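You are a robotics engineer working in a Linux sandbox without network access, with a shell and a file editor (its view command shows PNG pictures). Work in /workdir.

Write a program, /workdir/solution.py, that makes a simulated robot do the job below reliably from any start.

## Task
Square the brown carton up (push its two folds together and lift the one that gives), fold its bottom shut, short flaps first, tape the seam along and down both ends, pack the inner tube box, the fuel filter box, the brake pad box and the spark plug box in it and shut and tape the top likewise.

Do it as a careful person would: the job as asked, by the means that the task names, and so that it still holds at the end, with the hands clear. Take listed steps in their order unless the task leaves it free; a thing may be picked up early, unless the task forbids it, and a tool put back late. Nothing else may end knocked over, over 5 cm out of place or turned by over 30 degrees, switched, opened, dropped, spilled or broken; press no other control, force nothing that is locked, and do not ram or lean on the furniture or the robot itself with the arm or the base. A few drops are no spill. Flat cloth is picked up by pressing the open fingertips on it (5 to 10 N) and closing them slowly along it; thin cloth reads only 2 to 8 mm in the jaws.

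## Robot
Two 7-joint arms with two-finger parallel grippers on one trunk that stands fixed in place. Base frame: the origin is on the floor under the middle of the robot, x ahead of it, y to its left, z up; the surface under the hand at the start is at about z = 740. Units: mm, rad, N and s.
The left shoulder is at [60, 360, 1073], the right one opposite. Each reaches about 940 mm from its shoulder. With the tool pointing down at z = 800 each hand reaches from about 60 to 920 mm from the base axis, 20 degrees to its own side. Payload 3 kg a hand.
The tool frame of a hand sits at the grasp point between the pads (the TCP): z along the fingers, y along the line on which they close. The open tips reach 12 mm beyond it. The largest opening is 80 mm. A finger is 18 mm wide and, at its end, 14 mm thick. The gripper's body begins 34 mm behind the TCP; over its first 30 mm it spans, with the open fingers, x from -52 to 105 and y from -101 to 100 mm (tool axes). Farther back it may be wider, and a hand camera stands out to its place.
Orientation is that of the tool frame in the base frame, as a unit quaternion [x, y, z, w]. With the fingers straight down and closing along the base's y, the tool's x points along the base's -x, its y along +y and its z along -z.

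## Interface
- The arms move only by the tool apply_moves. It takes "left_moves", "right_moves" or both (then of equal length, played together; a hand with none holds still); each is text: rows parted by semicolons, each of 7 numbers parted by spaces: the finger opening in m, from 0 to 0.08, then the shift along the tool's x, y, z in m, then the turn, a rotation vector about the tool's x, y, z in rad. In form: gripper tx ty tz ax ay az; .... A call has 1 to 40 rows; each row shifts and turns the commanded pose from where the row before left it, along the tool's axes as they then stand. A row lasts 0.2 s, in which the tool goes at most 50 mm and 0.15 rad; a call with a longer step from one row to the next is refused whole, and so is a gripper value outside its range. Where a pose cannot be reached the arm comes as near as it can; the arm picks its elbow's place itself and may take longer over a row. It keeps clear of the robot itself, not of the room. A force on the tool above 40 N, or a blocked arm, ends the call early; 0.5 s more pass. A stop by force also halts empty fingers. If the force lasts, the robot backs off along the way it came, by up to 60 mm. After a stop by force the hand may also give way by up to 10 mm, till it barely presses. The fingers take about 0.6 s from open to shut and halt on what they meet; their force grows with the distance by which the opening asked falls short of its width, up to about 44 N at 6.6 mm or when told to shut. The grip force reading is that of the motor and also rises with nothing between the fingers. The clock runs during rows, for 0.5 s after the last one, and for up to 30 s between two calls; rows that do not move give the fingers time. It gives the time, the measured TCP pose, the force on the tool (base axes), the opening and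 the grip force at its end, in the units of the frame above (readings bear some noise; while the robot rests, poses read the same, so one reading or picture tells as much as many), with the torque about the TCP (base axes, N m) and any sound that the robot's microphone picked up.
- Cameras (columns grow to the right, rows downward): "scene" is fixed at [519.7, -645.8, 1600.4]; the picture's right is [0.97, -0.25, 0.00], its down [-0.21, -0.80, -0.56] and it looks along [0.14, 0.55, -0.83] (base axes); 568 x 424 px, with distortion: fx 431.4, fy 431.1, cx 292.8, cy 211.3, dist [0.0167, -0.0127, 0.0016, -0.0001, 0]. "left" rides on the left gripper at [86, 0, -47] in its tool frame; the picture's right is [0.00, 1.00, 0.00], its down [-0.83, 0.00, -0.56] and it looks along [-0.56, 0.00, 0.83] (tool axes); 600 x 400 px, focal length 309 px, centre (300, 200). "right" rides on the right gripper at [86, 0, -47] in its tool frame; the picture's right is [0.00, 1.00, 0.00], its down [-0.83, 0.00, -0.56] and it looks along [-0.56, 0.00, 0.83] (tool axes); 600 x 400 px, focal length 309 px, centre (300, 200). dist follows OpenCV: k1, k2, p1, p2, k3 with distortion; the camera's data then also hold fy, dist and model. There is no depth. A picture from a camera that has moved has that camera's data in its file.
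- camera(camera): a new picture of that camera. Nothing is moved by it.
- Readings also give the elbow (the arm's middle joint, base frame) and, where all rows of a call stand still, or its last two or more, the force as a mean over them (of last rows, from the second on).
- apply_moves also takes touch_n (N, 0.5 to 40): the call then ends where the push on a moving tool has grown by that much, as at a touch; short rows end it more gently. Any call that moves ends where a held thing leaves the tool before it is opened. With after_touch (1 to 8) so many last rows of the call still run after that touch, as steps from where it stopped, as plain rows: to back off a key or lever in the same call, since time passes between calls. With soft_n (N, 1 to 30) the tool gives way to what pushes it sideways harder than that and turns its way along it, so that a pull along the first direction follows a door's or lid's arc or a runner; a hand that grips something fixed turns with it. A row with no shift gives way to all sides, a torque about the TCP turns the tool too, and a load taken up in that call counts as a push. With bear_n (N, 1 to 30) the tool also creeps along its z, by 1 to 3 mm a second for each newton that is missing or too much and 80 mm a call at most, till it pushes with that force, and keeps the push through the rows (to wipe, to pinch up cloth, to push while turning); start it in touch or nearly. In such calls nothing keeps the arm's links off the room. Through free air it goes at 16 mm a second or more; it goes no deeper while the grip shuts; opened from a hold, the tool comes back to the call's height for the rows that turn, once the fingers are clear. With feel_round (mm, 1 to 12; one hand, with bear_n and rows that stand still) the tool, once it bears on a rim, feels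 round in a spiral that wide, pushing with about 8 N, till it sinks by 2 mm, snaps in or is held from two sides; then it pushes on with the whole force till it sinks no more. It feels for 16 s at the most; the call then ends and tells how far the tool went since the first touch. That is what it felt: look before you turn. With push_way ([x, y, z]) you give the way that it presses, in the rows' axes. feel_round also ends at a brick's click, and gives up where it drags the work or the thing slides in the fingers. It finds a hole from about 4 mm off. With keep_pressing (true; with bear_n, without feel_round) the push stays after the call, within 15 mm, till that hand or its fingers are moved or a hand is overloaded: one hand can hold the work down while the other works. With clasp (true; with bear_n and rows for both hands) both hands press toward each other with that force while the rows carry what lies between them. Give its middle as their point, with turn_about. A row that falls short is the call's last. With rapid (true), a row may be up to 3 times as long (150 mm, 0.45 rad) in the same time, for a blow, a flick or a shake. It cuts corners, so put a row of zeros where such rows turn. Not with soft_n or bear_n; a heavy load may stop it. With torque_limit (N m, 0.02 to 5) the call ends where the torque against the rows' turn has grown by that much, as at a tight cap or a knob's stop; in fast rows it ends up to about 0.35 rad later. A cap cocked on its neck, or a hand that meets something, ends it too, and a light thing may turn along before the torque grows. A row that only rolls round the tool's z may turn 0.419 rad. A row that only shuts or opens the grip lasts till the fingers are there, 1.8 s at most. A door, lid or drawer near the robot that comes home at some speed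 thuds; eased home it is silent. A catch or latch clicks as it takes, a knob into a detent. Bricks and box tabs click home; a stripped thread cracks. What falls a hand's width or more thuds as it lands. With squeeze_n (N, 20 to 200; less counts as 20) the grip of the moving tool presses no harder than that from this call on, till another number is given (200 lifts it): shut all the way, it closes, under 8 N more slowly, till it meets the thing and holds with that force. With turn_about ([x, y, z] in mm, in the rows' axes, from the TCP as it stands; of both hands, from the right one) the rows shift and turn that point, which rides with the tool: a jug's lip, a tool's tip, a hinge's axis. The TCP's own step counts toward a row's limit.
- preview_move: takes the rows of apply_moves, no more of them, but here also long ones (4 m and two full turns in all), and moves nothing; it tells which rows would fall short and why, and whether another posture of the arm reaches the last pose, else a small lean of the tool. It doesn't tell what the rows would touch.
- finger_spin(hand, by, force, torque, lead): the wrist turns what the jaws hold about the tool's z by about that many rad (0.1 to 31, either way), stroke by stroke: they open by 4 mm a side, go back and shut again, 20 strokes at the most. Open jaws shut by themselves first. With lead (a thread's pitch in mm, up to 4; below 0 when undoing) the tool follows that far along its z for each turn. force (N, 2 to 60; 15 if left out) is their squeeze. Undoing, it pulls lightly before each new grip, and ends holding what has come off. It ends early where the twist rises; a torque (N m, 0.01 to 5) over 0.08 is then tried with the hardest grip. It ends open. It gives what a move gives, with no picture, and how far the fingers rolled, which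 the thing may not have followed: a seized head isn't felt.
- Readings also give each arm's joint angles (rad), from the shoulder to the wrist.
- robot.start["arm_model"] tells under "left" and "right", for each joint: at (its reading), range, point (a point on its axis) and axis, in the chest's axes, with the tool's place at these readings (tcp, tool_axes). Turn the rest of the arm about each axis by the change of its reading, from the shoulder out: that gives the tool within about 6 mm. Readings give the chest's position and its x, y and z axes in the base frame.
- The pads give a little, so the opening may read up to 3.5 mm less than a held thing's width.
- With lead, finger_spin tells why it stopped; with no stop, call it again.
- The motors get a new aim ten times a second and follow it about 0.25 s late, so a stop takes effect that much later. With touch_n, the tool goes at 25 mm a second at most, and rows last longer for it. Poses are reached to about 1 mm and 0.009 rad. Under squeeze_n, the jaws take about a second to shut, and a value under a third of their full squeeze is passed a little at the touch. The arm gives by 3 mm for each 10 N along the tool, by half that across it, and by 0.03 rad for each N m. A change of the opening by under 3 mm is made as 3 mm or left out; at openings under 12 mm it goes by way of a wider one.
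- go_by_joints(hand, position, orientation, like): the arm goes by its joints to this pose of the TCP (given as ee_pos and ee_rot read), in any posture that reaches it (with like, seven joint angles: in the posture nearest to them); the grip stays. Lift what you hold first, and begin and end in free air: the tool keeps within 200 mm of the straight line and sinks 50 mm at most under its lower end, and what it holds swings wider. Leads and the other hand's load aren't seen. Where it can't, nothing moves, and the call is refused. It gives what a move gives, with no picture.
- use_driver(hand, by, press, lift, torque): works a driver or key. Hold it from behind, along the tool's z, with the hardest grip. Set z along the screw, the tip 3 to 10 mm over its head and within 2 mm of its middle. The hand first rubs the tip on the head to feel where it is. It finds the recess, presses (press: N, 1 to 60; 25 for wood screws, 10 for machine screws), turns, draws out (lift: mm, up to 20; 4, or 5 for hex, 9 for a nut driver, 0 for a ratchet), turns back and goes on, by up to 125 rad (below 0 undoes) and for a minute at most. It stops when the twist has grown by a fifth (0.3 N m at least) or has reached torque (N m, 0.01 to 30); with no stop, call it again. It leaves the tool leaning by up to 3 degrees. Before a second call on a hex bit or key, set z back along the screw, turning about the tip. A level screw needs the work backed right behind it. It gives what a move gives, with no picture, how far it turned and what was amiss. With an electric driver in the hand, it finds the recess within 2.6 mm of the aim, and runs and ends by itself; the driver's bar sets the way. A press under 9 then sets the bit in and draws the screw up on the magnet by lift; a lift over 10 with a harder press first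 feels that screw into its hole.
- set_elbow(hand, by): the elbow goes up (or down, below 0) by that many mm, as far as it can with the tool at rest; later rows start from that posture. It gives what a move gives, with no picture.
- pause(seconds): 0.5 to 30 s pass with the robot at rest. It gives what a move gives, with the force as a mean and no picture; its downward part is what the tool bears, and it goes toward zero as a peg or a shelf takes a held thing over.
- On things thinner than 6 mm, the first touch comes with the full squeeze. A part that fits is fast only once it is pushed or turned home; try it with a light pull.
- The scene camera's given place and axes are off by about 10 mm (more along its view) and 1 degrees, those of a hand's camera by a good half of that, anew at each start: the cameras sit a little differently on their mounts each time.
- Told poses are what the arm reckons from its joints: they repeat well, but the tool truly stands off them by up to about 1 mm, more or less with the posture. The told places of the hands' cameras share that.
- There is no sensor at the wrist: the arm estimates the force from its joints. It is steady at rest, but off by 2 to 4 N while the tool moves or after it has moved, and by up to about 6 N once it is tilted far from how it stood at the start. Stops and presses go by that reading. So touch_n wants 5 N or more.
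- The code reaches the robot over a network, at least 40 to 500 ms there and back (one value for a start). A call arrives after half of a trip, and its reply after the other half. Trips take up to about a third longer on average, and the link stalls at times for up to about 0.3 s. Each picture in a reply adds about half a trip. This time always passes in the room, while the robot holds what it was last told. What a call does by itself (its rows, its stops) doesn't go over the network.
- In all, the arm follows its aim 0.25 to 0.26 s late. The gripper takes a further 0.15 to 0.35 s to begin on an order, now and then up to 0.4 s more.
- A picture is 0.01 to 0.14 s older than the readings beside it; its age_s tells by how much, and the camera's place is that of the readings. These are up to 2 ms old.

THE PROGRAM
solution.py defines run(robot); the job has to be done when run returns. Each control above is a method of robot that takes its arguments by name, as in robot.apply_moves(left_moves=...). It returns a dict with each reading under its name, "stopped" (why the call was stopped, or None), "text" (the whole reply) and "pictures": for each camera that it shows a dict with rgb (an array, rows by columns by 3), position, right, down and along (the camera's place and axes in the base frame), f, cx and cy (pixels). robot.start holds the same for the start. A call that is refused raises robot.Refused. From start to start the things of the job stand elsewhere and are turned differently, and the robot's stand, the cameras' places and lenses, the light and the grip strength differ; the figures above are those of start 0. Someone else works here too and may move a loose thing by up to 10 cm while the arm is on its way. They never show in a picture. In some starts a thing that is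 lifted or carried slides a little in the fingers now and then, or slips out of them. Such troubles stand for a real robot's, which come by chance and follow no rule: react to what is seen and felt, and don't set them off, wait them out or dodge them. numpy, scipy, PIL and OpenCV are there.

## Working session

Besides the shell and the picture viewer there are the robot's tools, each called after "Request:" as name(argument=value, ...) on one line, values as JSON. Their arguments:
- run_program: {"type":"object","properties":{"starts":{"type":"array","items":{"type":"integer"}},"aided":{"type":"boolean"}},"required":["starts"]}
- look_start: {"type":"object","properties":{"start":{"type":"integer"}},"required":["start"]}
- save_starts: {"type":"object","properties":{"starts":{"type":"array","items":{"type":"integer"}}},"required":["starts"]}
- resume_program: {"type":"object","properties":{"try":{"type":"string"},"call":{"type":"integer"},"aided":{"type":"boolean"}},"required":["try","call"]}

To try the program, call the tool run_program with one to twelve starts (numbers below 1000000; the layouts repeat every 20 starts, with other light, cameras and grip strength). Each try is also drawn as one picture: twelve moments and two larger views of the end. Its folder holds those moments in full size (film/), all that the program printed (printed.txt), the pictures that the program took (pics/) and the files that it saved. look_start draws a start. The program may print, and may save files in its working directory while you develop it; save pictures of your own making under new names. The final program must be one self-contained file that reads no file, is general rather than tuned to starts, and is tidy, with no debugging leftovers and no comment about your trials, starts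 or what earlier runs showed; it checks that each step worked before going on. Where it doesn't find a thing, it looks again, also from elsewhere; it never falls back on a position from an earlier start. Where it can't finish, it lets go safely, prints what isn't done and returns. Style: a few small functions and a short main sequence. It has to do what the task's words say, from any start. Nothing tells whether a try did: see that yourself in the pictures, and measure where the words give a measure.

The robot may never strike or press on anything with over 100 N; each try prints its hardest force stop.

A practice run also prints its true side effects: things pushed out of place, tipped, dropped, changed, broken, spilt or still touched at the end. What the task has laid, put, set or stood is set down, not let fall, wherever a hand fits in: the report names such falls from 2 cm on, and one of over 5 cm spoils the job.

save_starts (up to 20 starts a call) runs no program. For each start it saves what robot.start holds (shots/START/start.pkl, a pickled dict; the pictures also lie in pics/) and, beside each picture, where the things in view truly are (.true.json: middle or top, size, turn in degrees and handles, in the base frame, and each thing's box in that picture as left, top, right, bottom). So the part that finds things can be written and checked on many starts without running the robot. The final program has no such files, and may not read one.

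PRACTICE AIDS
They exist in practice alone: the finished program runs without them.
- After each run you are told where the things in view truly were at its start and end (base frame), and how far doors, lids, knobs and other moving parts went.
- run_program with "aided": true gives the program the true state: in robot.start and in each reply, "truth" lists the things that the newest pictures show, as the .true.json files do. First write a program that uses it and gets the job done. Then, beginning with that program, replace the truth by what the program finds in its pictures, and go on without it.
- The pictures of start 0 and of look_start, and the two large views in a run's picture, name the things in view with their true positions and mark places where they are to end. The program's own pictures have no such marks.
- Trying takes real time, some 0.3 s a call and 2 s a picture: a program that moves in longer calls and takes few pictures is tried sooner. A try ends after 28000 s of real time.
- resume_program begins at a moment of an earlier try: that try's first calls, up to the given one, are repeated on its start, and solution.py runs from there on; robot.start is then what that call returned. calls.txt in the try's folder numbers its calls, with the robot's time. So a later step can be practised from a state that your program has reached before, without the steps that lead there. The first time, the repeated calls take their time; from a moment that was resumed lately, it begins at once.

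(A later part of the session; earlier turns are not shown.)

```bash
cd /workdir && cat src/d_vision.py src/e_table.py
```

```text
# ---------------------------------------------------------------- seeing

class View:
    """A picture of a hand's camera with its colour masks. `mount` is that camera's error: a shift and a turn."""

    def __init__(self, picture, mount):
        self.mount, self.f, self.centre = mount, picture['f'], np.array([picture['cx'], picture['cy']]) - 0.5
        self.told = pose(picture['position'], np.column_stack([picture[k] for k in ('right', 'down', 'along')]))
        self.rgb = cv2.GaussianBlur(picture['rgb'].astype(np.float32), (0, 0), 0.7)
        light = np.log(self.rgb + 8)
        red, blue = light[..., 0] - light[..., 1], light[..., 2] - light[..., 1]
        teal = np.hypot(red + 0.34, blue - 0.02) < 0.16
        if teal.mean() > 0.03:      # the table's own colour takes the colour cast out
            red, blue = red - np.median(red[teal]) - 0.34, blue - np.median(blue[teal]) + 0.02
        hue, depth = np.degrees(np.arctan2(blue, red)), np.hypot(red, blue)
        bare = np.hypot(red + 0.34, blue - 0.02) < 0.13
        masks = {'bare': bare,
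                 'brown': (hue > -76) & (hue < -40) & (depth > 0.15) & (depth < 0.62),
                 'orange': (hue > -72) & (hue < -45) & (depth > 0.55),
                 'yellow': (hue > -105) & (hue < -74) & (depth > 0.4),
                 'green': (hue > -165) & (hue < -120) & (depth > 0.25) & ~bare,
                 'red': (np.abs(hue) < 18) & (depth > 0.25),
                 'blue': (hue > 105) & (hue < 155) & (blue > 0.22)}
        self.masks = {name: mask.astype(np.float32) for name, mask in masks.items()}

    def camera(self, mount=None):
        mount = self.mount if mount is None else mount
        return self.told @ pose(mount[:3], rot(np.radians(mount[3:])))

    def project(self, points, mount=None):
        seen = apply(inv(self.camera(mount)), points)
        return self.centre + self.f * seen[..., :2] / np.maximum(seen[..., 2:], 1)

    def read(self, image, pixels):
        """The image's values at these pixels; not a number outside the picture."""
        grid = np.clip(pixels, -9, 9999).astype(np.float32).reshape(-1, pixels.shape[-2], 2)
        values = cv2.remap(image, grid, None, cv2.INTER_LINEAR, borderValue=(np.nan,) * 3)
        return values.reshape(pixels.shape[:-1] + image.shape[2:])

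    def body(self, thing):
        """The mask that is true all over a thing: printed ones are whatever is not their ground."""
        return self.masks['brown'] if thing.colour == 'brown' else 1 - self.masks[thing.ground]

    def outline(self, parts, spacing=5):
        """Points along the outline of some parts, as weights of their corners, with the outward normals."""
        pixels = self.project(np.vstack(parts))
        cover, weights, normals, first = np.zeros(self.rgb.shape[:2], np.uint8), [], [], 0
        for part in parts:
            own = np.clip(pixels[first:first + len(part)], -3000, 3000)
            hull = first + cv2.convexHull(own.astype(np.float32), returnPoints=False).ravel()
            cv2.fillConvexPoly(cover, np.round(own[hull - first]).astype(np.int32), 1)
            first += len(part)
            for a, b in zip(hull, np.roll(hull, -1)):
                run = pixels[b] - pixels[a]
                count = min(80, int(np.hypot(*run) / spacing + 0.6))
                for share in (np.arange(count) + 0.5) / max(count, 1):
                    weights.append(np.bincount([a, b], [1 - share, share], len(pixels)))
                    normals.append(unit((run[1], -run[0])))
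        weights, normals = np.reshape(weights, (-1, len(pixels))), np.reshape(normals, (-1, 2))
        if not len(weights):
            return weights, normals
        clear = self.read(cover.astype(np.float32), self.project(weights @ np.vstack(parts)) + 2.5 * normals) < 0.1
        return weights[clear], normals[clear]

    def edges(self, thing, reach):
        """The thing's edges within `reach` pixels of its outline: the outline's weights and normals, where each
        edge was found, and the number of points at which the picture speaks against the outline."""
        parts = thing.parts()
        weights, normals = self.outline(parts)
        if not len(weights):
            return weights, normals, normals, 0
        pixels, steps = self.project(weights @ np.vstack(parts)), np.arange(-reach - 4, reach + 5)
        lines = pixels[:, None] + steps[:, None] * normals[:, None]
        body, rows = self.read(self.body(thing), lines), np.arange(len(lines))[:, None]
        drop = np.nan_to_num(body[:, 1:-7] + body[:, 2:-6] - body[:, 6:-2] - body[:, 7:-1]) / 2
        best = np.argmax(drop - 0.3 * np.abs(steps[4:-4]) / reach, 1)[:, None]
        slope = np.nan_to_num(np.square(np.diff(self.read(self.rgb, lines), axis=1)).sum(2))
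        near = best + np.arange(1, 7)
        sharp = slope[rows, near] ** 2 + 1e-6
        offset = (sharp * (steps[near] + 0.5)).sum(1) / sharp.sum(1)
        found = drop[rows, best][:, 0] > 0.6
        inside = self.read(self.masks[thing.ground], pixels - (reach + 2) * normals)
        outside = self.read(self.masks[thing.colour], pixels + (reach + 2) * normals)
        against = np.sum(~found & ((inside > 0.5) | (outside > 0.5)))
        return weights[found], normals[found], (pixels + offset[:, None] * normals)[found], against


def refine(things, views, reaches=(9, 5, 3), mounts=()):
    """Fits the things' outlines to the edges in the views; the mounts that are given are fitted along with them."""
    unknowns = [thing.state for thing in things] + list(mounts)
    first, cuts = np.concatenate(unknowns), np.cumsum([len(u) for u in unknowns])[:-1]
    prior = np.concatenate([thing.state for thing in things] + [0 * m for m in mounts])
    spread = np.concatenate([np.full(len(thing.state), 30.0) for thing in things] + [[3, 3, 6, 0.3, 0.3, 0.3]] * len(mounts))
    slack = np.concatenate([np.where(np.arange(len(thing.state)) < 3, np.inf, 18) for thing in things] + [[np.inf] * 6] * len(mounts))

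    def misses(values):
        for unknown, value in zip(unknowns, np.split(values, cuts)):
            unknown[:] = value
        corners = {thing: np.vstack(thing.parts()) for thing in things}
        return np.concatenate([((view.project(weights @ corners[thing]) - pixels) * normals).sum(1)
                               for thing, view, weights, normals, pixels, _ in edges] + [(values - prior) / spread])

    for reach in reaches:
        edges = [(thing, view, *view.edges(thing, reach)) for thing in things for view in views]
        first = least_squares(misses, first, loss='cauchy', f_scale=reach / 4, x_scale=spread, max_nfev=8).x
        first = np.clip(first, prior - slack, prior + slack)        # an angle that hardly shows must not run off
        misses(first)


def agreement(thing, views):
    """The share of the thing's outline that the views bear out."""
    middle = np.vstack(thing.parts()).mean(0)
    edges = [view.edges(thing, int(np.clip(3 * view.f / np.linalg.norm(view.told[:3, 3] - middle), 2, 5))) for view in views]
    found, against = sum(len(e[0]) for e in edges), sum(e[3] for e in edges)
    return found / (found + against + 6)


def rough_states(thing, views, span, yaws):
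    """The states within `span` of the present one, best first, in which the thing's outline best fits the masks."""
    steps = np.linspace(-span, span, 2 * min(14, int(span / 3)) + 1)
    shifts = block(steps, steps, [0])
    ranked = []
    for yaw in yaws:
        state = thing.state + np.eye(len(thing.state))[2] * yaw
        parts, score = thing.parts(state), np.zeros(len(shifts))
        for view in views:
            weights, normals = view.outline(parts, 12)
            if len(weights):
                pixels = view.project(weights @ np.vstack(parts) + shifts[:, None])
                for depth in (2, 5, 9):
                    drop = view.read(view.body(thing), pixels - depth * normals) - view.read(view.body(thing), pixels + depth * normals)
                    own = view.read(view.masks[thing.colour], pixels - depth * normals)
                    score += np.nan_to_num(drop + 0.3 * own).sum(1)
        state[:2] += shifts[np.argmax(score), :2]
        ranked.append((score.max(), state))
    return [state for _, state in sorted(ranked, key=lambda entry: -entry[0])]


def search(thing, views, span, yaws):
    """Looks for a thing around its state and tells how well the best fit agrees with the views."""
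    fits = []
    for state in rough_states(thing, views, span, yaws)[:2]:
        thing.state = state
        refine([thing], views)
        fits.append((agreement(thing, views), thing.state))
    fit, thing.state = max(fits, key=lambda entry: entry[0])
    return fit


CELL = 5
GRID = np.stack(np.meshgrid(np.arange(150, 1150, CELL), np.arange(-1000, 550, CELL), [TABLE], indexing='ij'), -1)[:, :, 0]


def top_view(views, colour, height=0):
    """For each cell of the table: in how many views a colour shows at that height, and how many views show the cell."""
    values = np.array([view.read(view.masks[colour], view.project(GRID + height * Z)) for view in views])
    return np.nansum(values, 0), np.isfinite(values).sum(0)


def share(views, colour, height, size):
    """The share of a colour in the square of that size around each cell."""
    count, seen = top_view(views, colour, height)
    return cv2.blur(count / np.maximum(seen, 1), (int(size / CELL),) * 2)


def footprint(parts):
    cells = np.zeros(GRID.shape[:2], np.uint8)
    for part in parts:
        corners = np.round((part[:, 1::-1] - GRID[0, 0, 1::-1]) / CELL * 4).astype(np.int32)
        cv2.fillConvexPoly(cells, cv2.convexHull(corners), 1, shift=2)
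    return cells > 0


def grown(cells, mm):
    return cv2.distanceTransform((~cells).astype(np.uint8), cv2.DIST_L2, 5) * CELL <= mm


def table_top(views):
    """The cells that are seen bare, and the table: the convex area around the large patches of them."""
    bare = cv2.morphologyEx((top_view(views, 'bare')[0] > 0.7).astype(np.uint8), cv2.MORPH_OPEN, np.ones((3, 3)))
    _, patches, stats, _ = cv2.connectedComponentsWithStats(bare)
    bare = (patches > 0) & (stats[patches, cv2.CC_STAT_AREA] > 600)
    if not bare.any():
        raise Trouble('the table is not in view')
    return bare, footprint([GRID[bare]])


def find(thing, views, area):
    """Looks for a thing all over an area, beginning where its colours are thickest."""
    top = thing.shape()[0][:, 2].max()
    if thing.colour == 'brown':
        score, middle, yaws = share(views, 'brown', top, 280), (0, 30), range(-42, 43, 7)
    elif thing.colour == 'orange':
        score, middle, yaws = share(views, 'orange', top, 110) * (share(views, 'blue', 40, 200) > 0.02), (0, 0), range(-180, 180, 8)
    else:
        score, middle, yaws = share(views, thing.colour, top, 60), (0, 0), range(-90, 90, 12)
    score, best = score * area, (0.0, thing.state)
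    for _ in range(3):
        if best[0] < 0.7 and score.max() > 0.01:
            spot = GRID.reshape(-1, 3)[np.argmax(score)]
            score[np.linalg.norm(GRID - spot, axis=2) < 80] = 0
            thing.state = np.r_[spot[:2] - middle, 0]
            best = max(best, (search(thing, views, 45, yaws), thing.state), key=lambda entry: entry[0])
    fit, thing.state = best
    return fit


def find_any_side(thing, views, area, shapes):
    fits = []
    for thing.shape in shapes:
        fits.append((find(thing, views, area), thing.shape, thing.state))
    fit, thing.shape, thing.state = max(fits, key=lambda entry: entry[0])
    return fit


# ---------------------------------------------------------------- what is where

SURVEY = [{h: tool((570, y, TABLE + 380), (-sin(15), 0, -cos(15)), -X) for h, y in zip(HANDS, (-40, -420))},
          {h: tool((600, y, TABLE + 330), (0, SIDE[h] * sin(18), -cos(18)), SIDE[h] * Y) for h, y in zip(HANDS, (70, -530))},
          {h: tool((560, y, TABLE + 190), -Z, SIDE[h] * Y - 0.5 * X) for h, y in zip(HANDS, (-60, -440))}]
OFFSETS = ((0, 0, 0), (-90, 40, 20), (60, -40, 40))
WORK_YAW = {'bottom': 20, 'taped': 14, 'top': 25}


def stacked(cells, height, spacing):
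    return (GRID[cells] + np.arange(height, 0, -spacing)[:, None, None] * Z).reshape(-1, 3)


def filled(parts):
    """Points all through some parts and down to the table."""
    return np.vstack([stacked(footprint([part]), part[:, 2].max() - TABLE, 6) for part in parts])


def room_from(obstacles):
    """A function that tells how far some points stay from the obstacles' points, up to 25 mm."""
    tree = cKDTree(obstacles, balanced_tree=False)
    return lambda points: min(25.0, tree.query(points, distance_upper_bound=25)[0].min())


class Table:
    """The table and the things on it, as the hands' cameras show them."""

    def __init__(self, rig):
        self.rig, self.mounts = rig, {h: np.zeros(6) for h in HANDS}
        self.carton, self.gun = Thing('carton', 'brown', flat_shape), Thing('tape gun', 'orange', *gun_sides())
        self.boxes = [Thing(name, colour, *box_sides(*size)) for name, (colour, size) in BOXES.items()]
        self.loose, self.packed = [self.gun] + self.boxes, []
        self.area = self.other = self.spot = self.origin = self.home = None

    def look(self, *hands):
        return [View(self.rig.robot.camera(camera=h)['pictures'][h], self.mounts[h]) for h in hands]

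    def survey(self):
        """Finds all things, the table's outline and whatever else stands on it, and calibrates the cameras."""
        things, views = [self.carton] + self.loose, []
        for offset in OFFSETS:
            for poses in SURVEY:
                self.rig.move(48, **{h: shift(*offset) @ T for h, T in poses.items()})
                views = views[-5:] + self.look('left')
                views = views[-5:] + self.look('right')
            bare, self.area = table_top(views)
            rest = self.area & (GRID[..., 1] > -800)
            for thing in things:
                find(thing, views, rest)
                rest &= ~grown(footprint(thing.parts()), 10)
            refine(things, views, (12, 8, 5, 3), list(self.mounts.values()))
            missing = [thing.name for thing in things if agreement(thing, views) < 0.65]
            if not missing:
                break
        else:
            raise Trouble('cannot find the ' + ', the '.join(missing))
        known = grown(footprint(self.carton.parts()), 12) | grown(footprint(sum((t.parts() for t in self.loose), [])), 30)
        other = self.area & ~bare & ~known & (top_view(views, 'bare')[1] > 1)
        other = cv2.morphologyEx(other.astype(np.uint8), cv2.MORPH_OPEN, np.ones((7, 7))) > 0
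        depth = np.cumsum(other, axis=0) * other        # like a leaflet's stand, it rises from its near edge
        self.other = np.vstack([GRID[depth >= k] + 2 * CELL * k * Z for k in range(1, 28)])
        self.origin = self.home = self.gun.frame
        self.rig.scenery = self.tall_balls

    def tall_balls(self):
        points = np.vstack([(part[:, None] + part).reshape(-1, 3) / 2 for part in self.carton.parts()] + [self.other[::11]])
        points = thinned(points[points[:, 2] > TABLE + 100], 40)
        return np.c_[points, np.full(len(points), 12)]

    def room(self, *ignored, planned=()):
        """A function that tells how far some points stay from the things on the table and from some planned parts."""
        parts = [part for thing in [self.carton] + self.loose if thing not in ignored for part in thing.parts()] + list(planned)
        return room_from(np.vstack([self.other] + [filled([part]) for part in parts]))

    def overhang(self, points):
        """How far some points lie beyond the table's outline."""
        cells = np.clip(np.round((points[:, :2] - GRID[0, 0, :2]) / CELL).astype(int), 0, np.array(self.area.shape) - 1)
        return CELL * cv2.distanceTransform((~self.area).astype(np.uint8), cv2.DIST_L2, 3)[tuple(cells.T)].max()

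    def track(self, thing, views):
        """Brings a thing's state up to date. Tells whether the views show the thing."""
        before = thing.state.copy()
        refine([thing], views, (14, 8, 4, 3))
        if agreement(thing, views) < 0.7:
            thing.state = before.copy()
            if search(thing, views, 120, range(-36, 37, 9)) < 0.6:
                thing.state = before
                return False
        return True

    def check(self, thing, *hands):
        """Looks at a thing from where the hands are and, failing that, from elsewhere. Tells whether it was
        found where it was thought to be, with the hands unmoved."""
        before = thing.frame
        if self.track(thing, self.look(*hands)):
            mm, rad = gap(before, thing.frame)
            return mm < 12 and rad < 0.12
        self.seek(thing, *hands)
        return False

    def look_from(self, poses, height):
        for hand, T in poses.items():
            self.rig.travel(hand, [self.rig.arm[hand].above(T, 0)], height)
        return self.look(*poses)

    def seek(self, thing, *hands):
        """Looks for a thing from several places: the carton near where it was, any other all over the table and
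        then from right above."""
        for offset in OFFSETS:
            views = [view for poses in SURVEY[:2] for view in self.look_from({h: shift(*offset) @ poses[h] for h in hands}, 330)]
            if thing is self.carton:
                if self.track(thing, views):
                    return
            elif find_any_side(thing, views, self.area, thing.sides) > 0.4:
                hand = min(hands, key=lambda h: abs(thing.state[1] - SURVEY[0][h][1, 3]))
                views += self.look_from({hand: pose(thing.frame[:3, 3] + (20, 0, 360), SURVEY[0][hand][:3, :3])}, 330)
                self.rig.travel(hand, [SURVEY[1][hand]], 330)
                if find_any_side(thing, views, grown(footprint(thing.parts()), 100), thing.sides) > 0.65:
                    return
        raise Trouble('cannot find the ' + thing.name)

    def stand(self, side):
        """Where the carton stands while this side is shut."""
        return self.spot @ turn(Z, WORK_YAW[side])

    def inspect(self, *others, hands=HANDS):
        """The hands look at the carton from beside it. Tells whether it is as it should be; else it is found in
        one of the other states, which are given as the arguments of `become`."""
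        carton = self.carton
        expected = carton.shape, carton.frame, *carton.state[3:]
        for offset in OFFSETS:
            views, fits = self.look_from({h: shift(*offset) @ station(self.stand('bottom'), h) for h in hands}, 290), []
            for state in (expected, *others):
                carton.become(*state)
                if self.track(carton, views):
                    fits.append((agreement(carton, views) + 0.1 * (state is expected), state is expected, carton.shape, carton.state))
                    if fits[-1][0] > 0.95:
                        break
            if fits:
                _, well, carton.shape, carton.state = max(fits, key=lambda entry: entry[0])
                for box in self.packed:
                    box.become(box.shape, carton.frame @ inv(expected[1]) @ box.frame)
                return well
        raise Failure('cannot make the carton out')


# ---------------------------------------------------------------- planning

def swept(steps, jaw):
    """The points that the hands pass through in some steps."""
    hand = hand_points(jaw)
    return np.vstack([apply(T, hand) for poses in steps for T in poses.values()])


def thinned(points, spacing=8):
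    return points[np.unique(np.round(points / spacing), axis=0, return_index=True)[1]]


def work_points():
    """The space that the carton, the hands and the gun take up around the work spot, in its frame."""
    lying, bottom, taped, top = (turn(Z, yaw) for yaw in (0, WORK_YAW['bottom'], WORK_YAW['taped'], WORK_YAW['top']))
    steps = [flip_poses(flip, *ends, angle, 0, squeeze) for flip, *ends in (('stand', lying, bottom), ('tip', taped, lying), ('right', lying, top))
             for angle, squeeze in ((0, -30), (0, 4), (45, 4), (90, 4), (90, -25))]
    steps.append({'left': shift(y=70) @ flip_poses('stand', lying, bottom, 0, 0, -30)['left']})
    carton, gun = solid((-109, 109), (-79, 79), (0, 260)), solid((109, 232), (-30, 30), (100, 260))
    points = thinned(np.vstack([swept(steps, 44), solid((-135, 135), (-79, 79), (0, 260)), apply(top, carton), apply(top, gun)]))
    return points[(points[:, 2] < 85) | (points[:, 0] > 120)]


def plan_spots(table):
    """Work spots that both arms reach for all steps: the best one, and then ever farther to the right."""
    room, points, options = table.room(table.carton, *table.loose), work_points(), []
    for x in range(490, 621, 10):
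        for stretch in range(715, 776, 10):
            spot = place(x, 360 - np.sqrt(stretch ** 2 - (x - 60) ** 2), 0)
            strain = abs(stretch - 745) / 10 + abs(x - 550) / 20 + table.overhang(apply(spot, [(-105, 0, 0)])) / 2
            options.append((min(room(apply(spot, points)), 12) - strain, spot))
    spots = []
    for _, spot in sorted(options, key=lambda option: -option[0]):
        if not spots or spot[1, 3] < spots[-1][1, 3] - 12:
            spots.append(spot)
    return spots[:3]


def opening_points(edge, spot):
    """The space that the hands and the carton take up while it is opened from this place."""
    stages = opening_stages(edge, spot)[::2]
    hands = swept([fold_poses(edge, 0, 0, press=-7)] + [fold_poses(*stage) for stage in stages], 40)
    walls = [apply(T @ turn(X, angle), solid((-131, 131), (0, length), (0, 0)))
             for T, left, right, _, _ in [(edge, 0, 0, 0, 0)] + stages for angle, length in ((left, LONG), (-right, -SHORT))]
    points = np.vstack([hands] + walls)
    return points[points[:, 2] < TABLE + 85]


def plan_edge(table):
    """The place for the flat carton that leaves room to open it and takes the least dragging."""
    room, edge, options = table.room(table.carton), table.carton.frame, []
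    card = solid((-131, 131), (-SHORT, LONG), (8, 8))
    least = min(room(apply(edge, card)), 8) - 2
    yaw = table.carton.state[2]
    moves = [(x, y, a) for x in range(-120, 61, 15) for y in range(-90, 91, 15) for a in (0, -yaw / 2, -yaw, -10, 10)]
    for x, y, a in sorted(moves, key=lambda m: np.linalg.norm(np.multiply(m, (1, 1, 3)))):
        there = shift(x, y) @ edge @ turn(Z, a)
        stretch = np.linalg.norm(apply(there, (0, LONG, 0))[:2] - (60, 360))
        if stretch < 765 and table.overhang(apply(there, [(-70, -SHORT, 0), (-70, LONG, 0)])) < 25 \
                and min(room(apply(between(edge, there, s), card)) for s in (0.3, 0.6, 1)) > least:
            options.append((room(opening_points(there, table.spot)) - len(options) / 40, there))
            if options[-1][0] > 7 or len(options) > 150:
                break
    if not options:
        raise Trouble('there is no room for the carton')
    return max(options, key=lambda option: option[0])[1]
```

```bash
cd /workdir && cat src/g_take.py src/h_tape.py src/i_pack.py src/j_main.py
```

```text
# ---------------------------------------------------------------- taking things
# A way is a path of the hand in a thing's frame that begins with the grip.

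def reach(rig, hand, *path):
    """The ease with which a hand can come down on a path and follow it."""
    arm = rig.minding(hand)
    return arm.best_posture([arm.above(path[0], 280), *path], rig.joints(hand), 8)[1]


def opening(width):
    return max(width + 18, 44)


def plan_take(rig, hand, room, frame, ways, width, margin):
    """The way to take a thing at this frame that has the most room and ease, or None."""
    best = 0.04, None
    for way in ways:
        free = room(apply(frame @ way[0], hand_points(opening(width))))
        if free > margin:
            best = max(best, (min(free / 60, reach(rig, hand, *(frame @ T for T in way))), way), key=lambda entry: entry[0])
    return best[1]


def plan_shove(rig, table, hand, thing, suits):
    """The hand's pose on a thing and the shortest slide to a frame that suits, or None."""
    room, fist = table.room(thing), hand_points(0)
    body = stacked(footprint(thing.parts()), 10, 10)
    least = min(room(body), 6) - 2
    x, y, _ = apply(inv(thing.frame), rig.arm[hand].points[1])
    presses = [shove_pose(thing, np.degrees(np.arctan2(y, x)) + yaw, lean) for lean in (0, 32, -32, -45) for yaw in range(0, 360, 30)]
    presses = [press for press in presses if room(apply(press, fist)) > 5 and reach(rig, hand, press) > 0.15]
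    for slide in (mm * np.array([cos(a), sin(a), 0]) for mm in range(20, 171, 15) for a in range(0, 360, 15) if presses):
        if table.overhang(thing.frame[None, :3, 3] + slide + 50 * unit(slide)) == 0 \
                and min(room(body + s * slide) for s in np.linspace(0.1, 1, 7)) >= least and suits(pose(slide) @ thing.frame):
            frees = [min(12, *(room(apply(press, fist) + s * slide) for s in (0, 0.5, 1))) for press in presses]
            for k in np.argsort(np.negative(frees), kind='stable'):
                if frees[k] > 5 and reach(rig, hand, presses[k], pose(slide) @ presses[k]) > 0.1:
                    return presses[k], slide


def shove(rig, table, hand, thing, suits):
    """The fingertips press on a thing and slide it to a frame that suits. Tells whether there is such a frame."""
    plan = plan_shove(rig, table, hand, thing, suits)
    if plan:
        press, slide = plan
        rig.jaw[hand] = 0
        rig.travel(hand, [shift(z=90) @ press, press, pose(slide) @ press], 280)
        if table.check(thing, hand):
            rig.move(15, **{hand: shift(z=14) @ press})
            force = (13 if thing is table.gun else 8) + float(np.clip(rig.force(hand)[2], 0, 5))
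            downward = {'bear_n': force, 'push_way': (-press[2, :3]).tolist()}
            rig.move(3, options={'touch_n': 6}, **{hand: shift(z=-2) @ press})
            rig.move(8, 0.03, 2, downward, **{hand: [rig.aim[hand]] * 5 + [pose(slide) @ rig.aim[hand]]})
            rig.go(**{hand: shift(z=90) @ rig.aim[hand]})
            thing.state[:2] += slide[:2]
            table.check(thing, hand)
    return bool(plan)


def grasp(rig, table, hand, thing, ways, width, squeeze):
    """One attempt to grip a thing, which is that wide between the fingers. Gives the way that was chosen if it has worked."""
    room = table.room(thing)
    way = plan_take(rig, hand, room, thing.frame, ways, width, 4)
    if way is None:
        if not shove(rig, table, hand, thing, lambda frame: plan_take(rig, hand, room, frame, ways, width, 12)):
            raise Trouble('there is no room to take the ' + thing.name)
        return None
    rig.jaw[hand] = opening(width)
    rig.travel(hand, [shift(z=100) @ thing.frame @ way[0]] + [thing.frame @ T for T in way], 280)
    if table.check(thing, hand):
        take = thing.frame @ way[0]
        rig.go(**{hand: shift(z=35) @ take})
        if not rig.move(10, options={'touch_n': 10}, **{hand: take}):
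            rig.grip(squeeze, **{hand: 0})
            if abs(rig.width(hand) - width) < 6:
                return way
        rig.grip(**{hand: opening(width)})
        rig.move(**{hand: shift(z=100) @ take})
        table.check(thing, hand)


def carry_aside(rig, table, box, suits):
    """A box is lifted over its neighbours to the nearest frame that suits. Tells whether there is such a frame."""
    length, width, _ = box.size
    ways, room = box_ways(box_grip(box, 0, length / 2, 6)), table.room(box)
    rim, body = solid((-length / 2 - 10, length / 2 + 10), (-width / 2 - 10, width / 2 + 10), (0, 0), 200), solid(*np.c_[-box.size, box.size] / 2)
    places = [place(*state) for state in block(range(350, 851, 20), range(-60, 301, 20), range(-65, 90, 30))]
    there = next((frame for frame in sorted(places, key=lambda frame: gap(frame, box.frame)[0])
                  if table.overhang(apply(frame, rim)) == 0 and room(apply(frame, body)) > 15 and suits(frame)
                  and plan_take(rig, 'left', room, frame, ways, width, 8)), None)
    if there is not None and grasp(rig, table, 'left', box, ways, width, 20):
        put = there @ plan_take(rig, 'left', room, there, ways, width, 0)[0]
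        rig.travel('left', [shift(z=80) @ put, put], 140)
        rig.go(left=shift(z=15) @ put)
        rig.move(4, options={'touch_n': 8}, left=put)
        rig.grip(left=opening(width))
        rig.go(left=shift(z=100) @ put)
        box.become(box.shape, there)
        table.check(box, 'left')
    return there is not None


def place_test(rig, table, thing, work):
    """A function that tells whether a thing at some frame is out of the work's way and can be taken beside the standing carton."""
    if thing is table.gun:
        hand, ways, width, shape, gone = 'right', [[GUN_GRIP]], HANDLE, shut_shape('bottom', 0)(), []
    else:
        hand, ways, width = 'left', box_ways(box_grip(thing, *BOX_GRIPS[PACKING[thing.name][1]])), thing.size[1]
        shape, gone = open_shape('top')(0, 0, -55, -55), table.boxes[:table.boxes.index(thing)]
    room = table.room(table.carton, thing, *gone, planned=[apply(table.stand('top'), part) for part in shape])
    body = apply(inv(thing.frame), filled(thing.parts()))
    return lambda frame, margin=14: work(apply(frame, body)) > margin and plan_take(rig, hand, room, frame, ways, width, margin)


def move_one_aside(rig, table, misplaced):
    """One of some things, each with its place's test, is slid or else carried to where the test is passed."""
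    return any(shove(rig, table, 'right' if thing is table.gun else 'left', thing, suits) for thing, suits in misplaced) \
        or any(carry_aside(rig, table, thing, suits) for thing, suits in misplaced if thing is not table.gun)


@persistent
def make_room(rig, table):
    """Chooses a work spot that can be cleared for the carton and the hands, and clears it."""
    for table.spot in plan_spots(table):
        work = room_from(np.vstack([apply(table.spot, work_points()), opening_points(plan_edge(table), table.spot)]))
        for _ in range(10):
            tests = [(thing, place_test(rig, table, thing, work)) for thing in sorted(table.loose, key=lambda thing: -gap(thing.frame, table.spot)[0])]
            misplaced = [(thing, suits) for thing, suits in tests if not suits(thing.frame, 7)]
            table.home = table.gun.frame
            if not misplaced:
                return
            if not move_one_aside(rig, table, misplaced):
                break


# ---------------------------------------------------------------- taping

def near_home(rig, table, way):
    """A place at the gun's home or near it at which the right hand can follow a way."""
    spots = [table.home @ turn(Z, yaw) @ shift(x) for yaw in (0, -30) for x in (0, -60, -120, -180)]
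    return max(spots, key=lambda spot: min(0.15, reach(rig, 'right', *(spot @ T for T in way))))


def turn_gun_over(rig, table):
    """The gun is lifted by its handle's end, so that it hangs, and is laid down near its home the other way over."""
    gun = table.gun
    ways = [[hang_pose(-1, camera, *point) for point in GUN_UP] for camera in (X, -X)]
    way = grasp(rig, table, 'right', gun, ways, HANDLE, 20)
    if way:
        down = [hang_pose(1, -X if way is ways[0] else X, *point) for point in GUN_DOWN]
        spot = near_home(rig, table, down)
        rig.go(20, right=[gun.frame @ T for T in way[1:]])
        rig.travel('right', [spot @ T for T in down], 0)
        rig.go(15, 0.08, right=[spot @ T for T in down[1:]])
        leave_gun(rig, table, spot)


def lay_gun_flat(rig, table):
    """The gun stands on its edge. It is carried by its roll to a place near its home and is tipped over there."""
    way = [shift(0, 70, z) @ roll_grip(tilt) for z, tilt in GUN_OVER]
    over = [near_home(rig, table, way)] @ np.array(way)
    if grasp(rig, table, 'right', table.gun, [[roll_grip(0)]], 50, 200):
        rig.travel('right', list(over), 330)
        rig.go(12, 0.08, right=over[1:-1])
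        rig.grip(right=80)
        rig.go(12, right=over[-1])
        table.seek(table.gun, *HANDS)


def leave_gun(rig, table, spot):
    rig.grip(right=60)
    rig.move(right=shift(z=100) @ rig.aim['right'])
    table.gun.become(table.gun.sides[0], spot)
    table.check(table.gun, 'right')


def take_gun(rig, table):
    gun = table.gun
    for _ in range(6):
        if gun.shape in gun.sides[2:]:
            lay_gun_flat(rig, table)
        elif gun.shape is gun.sides[1]:
            turn_gun_over(rig, table)
        elif grasp(rig, table, 'right', gun, [[GUN_GRIP]], HANDLE, 200):
            return rig.go(15, right=shift(z=80) @ rig.aim['right'])
    raise Trouble('cannot pick the tape gun up')


def put_gun_down(rig, table):
    grip = table.home @ GUN_GRIP
    rig.travel('right', [shift(z=90) @ grip, grip], 300)
    rig.go(right=shift(z=40) @ grip)
    rig.move(6, options={'touch_n': 10}, right=shift(z=1) @ grip)
    leave_gun(rig, table, table.home)


def bring_gun_home(rig, table, last):
    """The gun is laid back where it was taken from or, the last time, where it lay at first if there is room. If it has
    left the fingers, it is first found and picked up."""
    room, body = table.room(table.gun), apply(table.origin, np.vstack(gun_shape()()))
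    if last and room(body) > 12 and plan_take(rig, 'right', room, table.origin, [[GUN_GRIP]], HANDLE, 12):
        table.home = table.origin
    gun, carried, lost = table.gun, rig.holds('right'), not rig.holds('right')
    for _ in range(8):
        try:
            if lost:
                rig.let_go()
                rig.jaw['right'] = 60
                table.seek(gun, *HANDS)
            if not carried:
                mm, rad = gap(gun.frame, table.home)
                if gun.shape is gun.sides[0] and mm < 25 and rad < 0.2:
                    return
                take_gun(rig, table)
            carried = True
            put_gun_down(rig, table)
            carried = lost = False
        except Trouble as why:
            print('The tape gun: %s.' % why)
            carried = carried and rig.holds('right')
            lost = not carried
    raise Failure('cannot put the tape gun back')


def roll(rig, rim, *way, step=8):
    """The roller runs along a way of (x, z, lean). Tells whether tape was heard coming off the roll."""
    rig.go(50, right=roller_path(rim, way, step))
    if abs(rig.width('right') - HANDLE) > 4:
        raise Trouble('the gun has turned in the fingers')
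    return rig.heard('rip')


def lay_tape(rig, rim, *way, step=8):
    if not roll(rig, rim, *way, step=step) or rig.heard('snap'):
        raise Trouble('the tape has not been laid in one piece')


def press_on_end(rig, rim, xs, away, first, last, lean):
    """The roller runs on an end wall from one height to another, ever nearer until the tape takes. Gives its x."""
    for x in xs:
        if roll(rig, rim, (away, first, lean), (x, first, lean), (x, last, lean)):
            return x
        roll(rig, rim, (x, last, lean), (away, last, lean), (away, first, lean))
    raise Trouble('the tape does not take on an end of the carton')


def tape_seam(rig, table, side):
    """The gun runs up the far end, along the seam and down the near end, where its blade cuts. The left hand
    holds the flaps shut, first ahead of it and then beside it."""
    rim = rim_of(table, side)
    ways = [roller_pose(rim, *point) for point in ((135, -LEG, 6), (100, 18, 0), (0, 9, 0), (-130, 0, 54), (-112, -LEG, 54), (-125, -LEG, 38))]
    rig.travel('right', ways, HINGE[side] + 200, [side_hold(rim, 0)])
    x = press_on_end(rig, rim, (111, 106, 101), 135, -LEG, -30, 6)
    edge = apply(inv(rim) @ rig.pose('right') @ inv(GUN_GRIP), ROLLER)[0] - 17
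    lay_tape(rig, rim, (x, -30, 6), (x, -2, 6), (x, 18, 4), (edge, 19, 0), (edge, 9, 0), (edge - 10, 9, 0), step=3)
    lay_tape(rig, rim, (edge - 10, 9, 0), (50, 9, 0))
    rig.go(left=step_aside(rim))
    rig.go(5, left=side_hold(rim, -8))
    lay_tape(rig, rim, (50, 9, 0), (10, 9, 0), (-90, 9, 54))
    roll(rig, rim, (-90, 9, 54), (-120, 9, 54), (-130, 0, 54), (-130, -12, 54))
    x = press_on_end(rig, rim, (-113, -108, -103), -130, -12, -34, 54)
    roll(rig, rim, (x, -34, 54), (x, -LEG, 54))
    roll(rig, rim, (x, -LEG, 54), (x, -LEG, 38))
    roll(rig, rim, (x, -LEG, 38), (-130, 5 - LEG, 42), (-130, 25, 50), (-70, 80, 10))


# ---------------------------------------------------------------- packing

def heights(boxes, points):
    """How high the packed boxes or the floor reach under some points."""
    tops = np.full(len(points), TABLE + FLOOR)
    for box in boxes:
        over = (np.abs(apply(inv(box.frame), points)[:, :2]) < box.size[:2] / 2 + 2.5).all(1)
        tops[over] = np.maximum(tops[over], box.parts()[0][:, 2].max())
    return tops


def plan_put(rig, table, hand, box, grip):
    """The best way to set a box that is held by this grip into the carton: a cost, the grip, the hand's pose and the
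    height at which the box comes to rest. A good one lets it settle by little, where it lies steady and well under the flaps."""
    length, width, height = box.size
    underside, options = solid((-length / 2, length / 2), (-width / 2, width / 2), (0, 0), 8), []
    fingers = solid((-9, 9), (-width / 2 - 20, width / 2 + 20), (12, 12))
    for x, y in block((-47, -37, -27, -17, -7, 7, 17, 27, 37, 47), np.clip(range(-30, 31, 4), width / 2 - 48, 48 - width / 2), [0])[:, :2]:
        put = put_pose(table.carton.frame, x, y)
        points = np.vstack([apply(put @ inv(grip), underside), apply(put, fingers)])
        tops = heights(table.packed, points)
        put = shift(z=max(0, (tops - points[:, 2]).max() + 1)) @ put
        rest = tops[:len(underside)].max()
        bearing = underside[tops[:len(underside)] > rest - 6, :2]
        steady = min(-bearing.min(0).max(), bearing.max(0).min())
        fall = apply(put @ inv(grip), (0, 0, height / 2))[2] - rest - height / 2
        stray = abs(y - PACKING[box.name][0]) / 4 + abs(abs(x) - 25) / 10
        options.append((fall + stray + 2 * max(0, 14 - steady) + 3 * max(0, rest + height - TABLE - 80), grip, put, rest - TABLE))
    options.sort(key=lambda option: option[0])
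    return next((option for option in options if reach(rig, hand, option[2]) > 0.05), options[0])


def choose_grip(rig, table, hand, box):
    """The grip that sets a box into the carton best, among those for which there is room."""
    options = sorted((plan_put(rig, table, hand, box, box_grip(box, *way)) for way in BOX_GRIPS), key=lambda option: option[0])
    room = table.room(box)
    return next((option for option in options if option[0] < options[0][0] + 18
                 and plan_take(rig, hand, room, box.frame, box_ways(option[1]), box.size[1], 4)), options[0])[1]


def put_in(rig, table, hand, box, grip):
    """The box is lowered into the carton, which the other hand looks at first. It is let go only when it is well down."""
    for touch in (8, 11, 14, 17):
        table.inspect(hands=[OTHER[hand]])
        put, rest = plan_put(rig, table, hand, box, grip)[2:]
        rig.travel(hand, [shift(z=60) @ put, put], 280)
        rig.move(8, options={'touch_n': touch}, **{hand: put})
        if not rig.holds(hand) or rig.pose(hand)[2, 3] < put[2, 3] + 10 or touch == 17:
            break
        rig.go(**{hand: shift(z=200) @ put})
    rig.grip(**{hand: box.size[1] + 10})
    box.become(box_shape(*box.size, rest), put @ inv(grip))


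def is_inside(rig, table, hand, box):
    """Looks into the carton from one end and, if need be, from the other. If the box is there, it counts as packed,
    where it is seen to lie."""
    frame = table.carton.frame
    inside = footprint([apply(frame, block((-LONG / 2, LONG / 2), (-SHORT / 2, SHORT / 2), [0]))])
    for end in sorted((1, -1), key=lambda end: gap(peer_pose(frame, end), rig.aim[hand])[1]):
        views = table.look_from({hand: peer_pose(frame, end)}, 262)
        if (top_view(views, box.colour, 30)[0] * inside).sum() * CELL ** 2 > 300:
            break
    else:
        return False
    box.ground = 'brown'
    if not table.track(box, views):
        bases = {FLOOR} | {other.parts()[0][:, 2].max() - TABLE for other in table.packed}
        find_any_side(box, views, inside, [box_shape(*np.ptp(side()[0], axis=0), base) for side in box.sides for base in bases])
    table.loose.remove(box)
    table.packed.append(box)
    return True


@persistent
def pack_box(rig, table, box):
    hand = 'left' if apply(inv(table.carton.frame), box.frame[:3, 3])[1] > -60 else 'right'
    grip = choose_grip(rig, table, hand, box)
    if not grasp(rig, table, hand, box, box_ways(grip), box.size[1], 20):
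        raise Trouble('the %s has not been gripped yet' % box.name)
    try:
        put_in(rig, table, hand, box, grip)
    except Trouble as why:
        print('The %s: %s.' % (box.name, why))
        rig.let_go()
    if not is_inside(rig, table, hand, box):
        table.seek(box, *HANDS)
        table.inspect()
        raise Trouble('the %s is not in the carton' % box.name)


# ---------------------------------------------------------------- the job

def shut_and_tape(rig, table, side):
    """After a mishap the gun is brought home, and the flaps are shut from where they stand and taped anew."""
    carton, skew = table.carton, table.carton.state[3]
    for _ in range(6):
        try:
            if carton.state[5:].max() < -35:
                crease_short_flaps(rig, table, side)
                skew = carton.state[3]
            fold_long_flaps(rig, table, side)
            hold_shut(rig, table, side, skew)
            take_gun(rig, table)
            table.home = table.gun.frame
            tape_seam(rig, table, side)
            taped = True
        except Trouble as why:
            print('Shutting the %s: %s.' % (side, why))
            rig.move(right=shift(z=100) @ rig.aim['right'])
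            taped = False
        rig.move(left=pose(60 * carton.frame[:3, 1] + 90 * Z) @ rig.aim['left'])
        stages = flap_states(table, side, skew)
        carton.become(*((shut_shape(side, skew), carton.frame) if taped else stages[4]))
        bring_gun_home(rig, table, last=taped and side == 'top')
        if table.inspect(*stages[1:5 if taped else 6]) and taped:
            return
    raise Failure('the %s is not taped' % side)


def set_up(rig, table):
    table.survey()
    make_room(rig, table)
    square_up(rig, table)


def close_bottom(rig, table):
    flip(rig, table, 'stand', table.stand('bottom'), open_shape('bottom'), 0, 0, 0, 0)
    straighten(rig, table, 'bottom', table.stand('bottom'), 35)
    spread_flaps(rig, table, 'bottom')
    shut_and_tape(rig, table, 'bottom')


def turn_upright(rig, table):
    straighten(rig, table, 'bottom', table.stand('taped'), 15)
    flip(rig, table, 'tip', table.spot, lying_shape(59), 0)
    flip(rig, table, 'right', table.stand('top'), open_shape('top'), 0, 0, 0, 0)
    straighten(rig, table, 'top', table.stand('top'), 35)


def pack(rig, table):
    spread_flaps(rig, table, 'top')
    for box in table.boxes:
        pack_box(rig, table, box)


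def close_top(rig, table):
    table.inspect()
    shut_and_tape(rig, table, 'top')


def run(robot):
    rig = Rig(robot)
    table = Table(rig)
    left = [(set_up, 'squaring the carton up'), (close_bottom, 'shutting and taping its bottom'), (turn_upright, 'turning it upright'),
            (pack, 'packing the boxes'), (close_top, 'shutting and taping its top')]
    try:
        while left:
            left[0][0](rig, table)
            left.pop(0)
    except (Trouble, Failure, robot.Refused) as why:
        print('Stopped: %s. Not done: %s.' % (why, ', '.join(name for _, name in left)))
        rig.let_go()
```

```bash
cd /workdir && cat dev/dbg.py dev/full.py dev/all.sh dev/ed.py; nproc
```

```text
# ---------------------------------------------------------------- dev only
import pickle
np.set_printoptions(precision=1, suppress=True, linewidth=200)
def truth(r): return {t['name'].replace('brown carton ', ''): t for t in r.get('truth', [])}
def angles(T): return ' '.join('%s=%.0f' % (''.join(w[0] for w in n.split()), t['now']) for n, t in sorted(T.items()) if 'now' in t and abs(t['now']) > 1.5 and n not in ('back wall', 'right wall'))
def heard(rig): return ' '.join(l for l in rig.now['text'].split('\n') if 'heard' in l)
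def log(rig, tag, cam=None):
    L = rig.now; T = truth(rig.robot.camera(camera=cam) if cam else L); c = T.get('brown carton')
    print('%s t=%.0f %s| %s | %s FL %s FR %s' % (tag, L['time'], (L['stopped'] or '')[:60], angles(T), '%s y%.0f t%.0f' % (np.array(c['centre']).astype(int), c['yaw'], c['tilt']) if c else '', rig.force('left'), rig.force('right')), heard(rig))
    return T
class Counted:
    def __init__(s, robot): s.r, s.n, s.start, s.Refused, s.T = robot, 0, robot.start, robot.Refused, {}
    def __getattr__(s, k):
        def call(**a):
            try: out = getattr(s.r, k)(**a)
            except s.Refused as why: print('   #%d refused %s: %s' % (s.n, k, str(why)[:110])); raise
            s.n += 1
            if k == 'camera': s.T.update(truth(out))
            else:
                odd = [l for l in out['text'].split('\n') if 'heard' in l or 'out of reach' in l or not (':' in l[:24] and l.split(':')[0].split('_')[0].split()[0] in ('time', 'left', 'right', 'chest')) and l.strip() and not l.startswith(('truth', '[{'))]
                odd = [l for l in odd if not any(w in l for w in ('pressed toward', 'crept', 'mean over', 'joints allow', 'stops so far'))]
                if odd: print('   #%d t=%.0f %s' % (s.n, out['time'], ' / '.join(odd)[:170]))
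            return out
        return call
_rig_init = Rig.__init__
def _init(self, robot): _rig_init(self, Counted(robot))
Rig.__init__ = _init
def true_of(T, thing):
    if thing.name != 'carton':
        t = T.get(thing.name) or T.get('blue ' + thing.name); return t and np.r_[t['centre'][:2], t['yaw'], t['centre'][2] - TABLE, t['tilt']]
    a, b = T.get('left wall'), T.get('right wall')
    if not (a and b): return None
    return np.r_[(np.array(a['centre'][:2]) + b['centre'][:2]) / 2, T['brown carton']['yaw'] if 'brown carton' in T else np.nan]
_track = Table.track
def track(self, thing, views):
    b = thing.state.copy(); ok = _track(self, thing, views); R = self.rig.robot
    print('  #%d t=%.0f see %s %s %.2f was %s is %s true %s %s' % (R.n, self.rig.now['time'], thing.name.split()[0], ok, agreement(thing, views), b[:3], thing.state, true_of(R.T, thing), angles(R.T) if thing is self.carton else '')); R.T = {}
    return ok
Table.track = track
def snapshot(rig, table, tag):
    pickle.dump(dict(aim=rig.aim, jaw=rig.jaw, mounts=table.mounts, area=table.area, other=table.other, spot=table.spot, home=table.home, origin=table.origin, states=[t.state for t in [table.carton, table.gun] + table.boxes], shapes=[t.shape()[0] for t in table.boxes], loose=[t.name for t in table.loose]), open('snap_%d.pkl' % rig.robot.n, 'wb'))
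    print('== %s done at call %d t=%.0f' % (tag, rig.robot.n, rig.now['time']))
def restore(robot, blob, shape):
    import base64, zlib
    d = pickle.loads(zlib.decompress(base64.b64decode(blob))); rig = Rig(robot); table = Table(rig)
    rig.aim, rig.jaw, table.mounts, table.area, table.other, table.spot = (d[k] for k in ('aim', 'jaw', 'mounts', 'area', 'other', 'spot'))
    for t, s in zip([table.carton, table.gun] + table.boxes, d['states']): t.state = s
    table.home = d.get('home', table.gun.frame); table.origin = d.get('origin', table.home)
    for t, c in zip(table.boxes, d['shapes']):
        t.shape = box_shape(*np.ptp(c, axis=0), c[:, 2].min())
        if t.name not in d['loose']: table.packed.append(t); t.ground = 'brown'
    table.loose = [t for t in table.loose if t.name in d['loose']]; table.carton.shape = shape; rig.scenery = table.tall_balls
    return rig, table
def _wrap(name):
    f = globals().get(name)
    def g(rig, table, *a, **k):
        out = f(rig, table, *a, **k); snapshot(rig, table, name + ' ' + ' '.join(str(getattr(x, 'name', x)) for x in a[:1] if not isinstance(x, np.ndarray))); return out
    if f: globals()[name] = g
for _n in ('drag', 'square_up', 'flip', 'crease_short_flaps', 'fold_long_flaps', 'hold_shut', 'straighten', 'take_gun', 'turn_gun_over', 'bring_gun_home', 'tape_seam', 'spread_flaps', 'pack_box', 'make_room', 'carry_aside'): _wrap(_n)
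def verbose(rig, frame):
    """logs the carton's true place in the frame after every move"""
    move = rig.move
    def logged(*a, **k):
        out = move(*a, **k); n = rig.robot.n; rig.robot.camera(camera='scene'); T = rig.robot.T; rig.robot.T = {}; rig.robot.n = n
        w = T.get('back wall') or T.get('brown carton'); c = T.get('brown carton')
        p = apply(inv(frame), c['centre']) if c else np.zeros(3); R = frame[:3, :3].T
        print(' #%d %s c%s y%s %s | L%s R%s' % (n, '+'.join(h[0] + str(apply(inv(frame), rig.pose(h)[:3, 3]).astype(int)) for h in HANDS if h in k), p[:2], c and c['yaw'], angles(T), R @ rig.force('left'), R @ rig.force('right')), apart(rig))
        return out
    rig.move = logged
def apart(rig):
    def skeleton(h):
        T, P, A = rig.arm[h].forward(rig.joints(h)); H = hand_points(rig.width(h)); H = H[H[:, 2] > -105][::2]
        return {'fore': rig.arm[h].forearm(P, A), 'wrist': hand_balls(T)[:3], 'hand': np.c_[apply(T, H), np.zeros(len(H))]}
    L, R = skeleton('left'), skeleton('right')
    return ' '.join('%s%s%d' % (a[0], b[0], d) for d, a, b in sorted(((cdist(a[:, :3], b[:, :3]) - a[:, 3:] - b[:, 3]).min(), na, nb) for na, a in L.items() for nb, b in R.items())[:2] if d < 50)
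_shove = shove
def shove(rig, table, hand, thing, suits):
    b = thing.state.copy(); ok = _shove(rig, table, hand, thing, suits); print('== shove', thing.name, ok, thing.state - b); return ok
def peek(rig, hand, eye, target, height=300, side=None):
    along = unit(np.subtract(target, eye)); best = None
    for a in range(0, 360, 30):
        up = unit(np.cross(along, Z)); R0 = np.column_stack([up, np.cross(along, up), along]) @ rot(np.radians(a) * Z)
        M = pose((86, 0, -47), np.column_stack([(0, 1, 0), unit((-0.83, 0, -0.56)), unit((-0.56, 0, 0.83))]))
        T = pose(eye, R0) @ inv(M)
        if T[2, 2] < -0.3 and apply(T, hand_points(80))[:, 2].min() > TABLE + 90:
            e = rig.arm[hand].best_posture([T], rig.joints(hand), 6)[1] - 0.3 * gap(T, rig.aim[hand])[1]
            if best is None or e > best[0]: best = e, T
    rig.travel(hand, [best[1]], height); rig.robot.camera(camera=hand)
def gun_log(rig, rim, tag):
    h = heard(rig); rig.robot.T = {}; rig.robot.camera(camera='scene'); T = rig.robot.T; g = T.get('blue tape gun'); s = ''
    if g:
        N = rig.pose('right') @ inv(GUN_GRIP); v = apply(inv(N), g['handles'][0]) - apply(inv(N), g['centre'])
        s = 'tw %.1f piv %.1f c%s' % (np.degrees(np.arctan2(-v[1], -v[0]) - np.arctan2(18.3, 92.9)), np.degrees(np.arctan2(v[2], -v[0])), apply(inv(N), g['centre']) + (38.5, 9, -29))
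    c = T.get('brown carton')
    print(tag, s, 'w%.1f' % rig.width('right'), rim[:3, :3].T @ rig.force('right'), ' '.join('%.0f' % t['now'] for n, t in sorted(T.items()) if n in ('back bottom flap', 'front bottom flap', 'back top flap', 'front top flap')), apply(inv(rim), c['centre'])[:2] if c else '', h[6:40], apart(rig))
_roll = roll
def roll(rig, rim, *way, **k):
    ok = _roll(rig, rim, *way, **k); gun_log(rig, rim, '  #%d %s' % (rig.robot.n, np.round(way[-1]))); return ok
import builtins, traceback
LINES = []
def print(*a):
    LINES.append(' '.join(str(x) for x in a)); open('log.txt', 'a').write(LINES[-1] + '\n')
def digest():
    keep = [l for l in LINES if any(w in l for w in ('stopped', 'refused', 'thud', 'leant', 'Not done', 'shove', 'The ', 'Shutting', 'Trying', 'Error', 'reach', 'end t='))]
    builtins.print('\n'.join(l[:170] for l in keep[-12:]))
_run = run
_put = bring_gun_home
def bring_gun_home(rig, table, last):
    _put(rig, table, last)
    if PEEK:
        rim = pose(table.carton.frame[:3, 3] + (table.carton.parts()[0][:, 2].max() - TABLE) * Z, table.carton.frame[:3, :3])
        try:
            peek(rig, 'left', apply(rim, (-215, 130, 90)), apply(rim, (-108, 0, -30)), 330); peek(rig, 'left', apply(rim, (215, 130, 90)), apply(rim, (108, 0, -30)), 330)
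        except Exception as e: print('peek', e)
PEEK = True
def run(robot):
    try: _run(robot)
    except Exception: print('Error', traceback.format_exc()[-600:])
    T = truth(robot.camera(camera='scene')); print('end t=%.0f' % robot.pause(seconds=0.5)['time'], angles(T)); digest()
cd /workdir; (timeout 280 python3 -u dev/t7.py q 0 1 2 3 4 5 6 7 8 9 > /tmp/a.txt 2>&1 & timeout 280 python3 -u dev/t7.py q 10 11 12 13 14 15 16 17 18 19 > /tmp/b.txt 2>&1; wait); cat /tmp/a.txt /tmp/b.txt | cut -c1-150 | sed 's/^ *//; s/  */ /g' | uniq | tr '\n' ';' | sed 's/layout/\nL/g' | cut -c1-600
def edit(p, *pairs):
    p='/workdir/src/'+p; s=open(p).read()
    for a,b in pairs:
        assert a in s, (p, a)
        s=s.replace(a,b)
    open(p,'w').write(s)
def between(p, a, b, new):
    p='/workdir/src/'+p; s=open(p).read(); i=s.index(a); j=s.index(b, i) if b else len(s)
    open(p,'w').write(s[:i]+new+s[j:])
2
```

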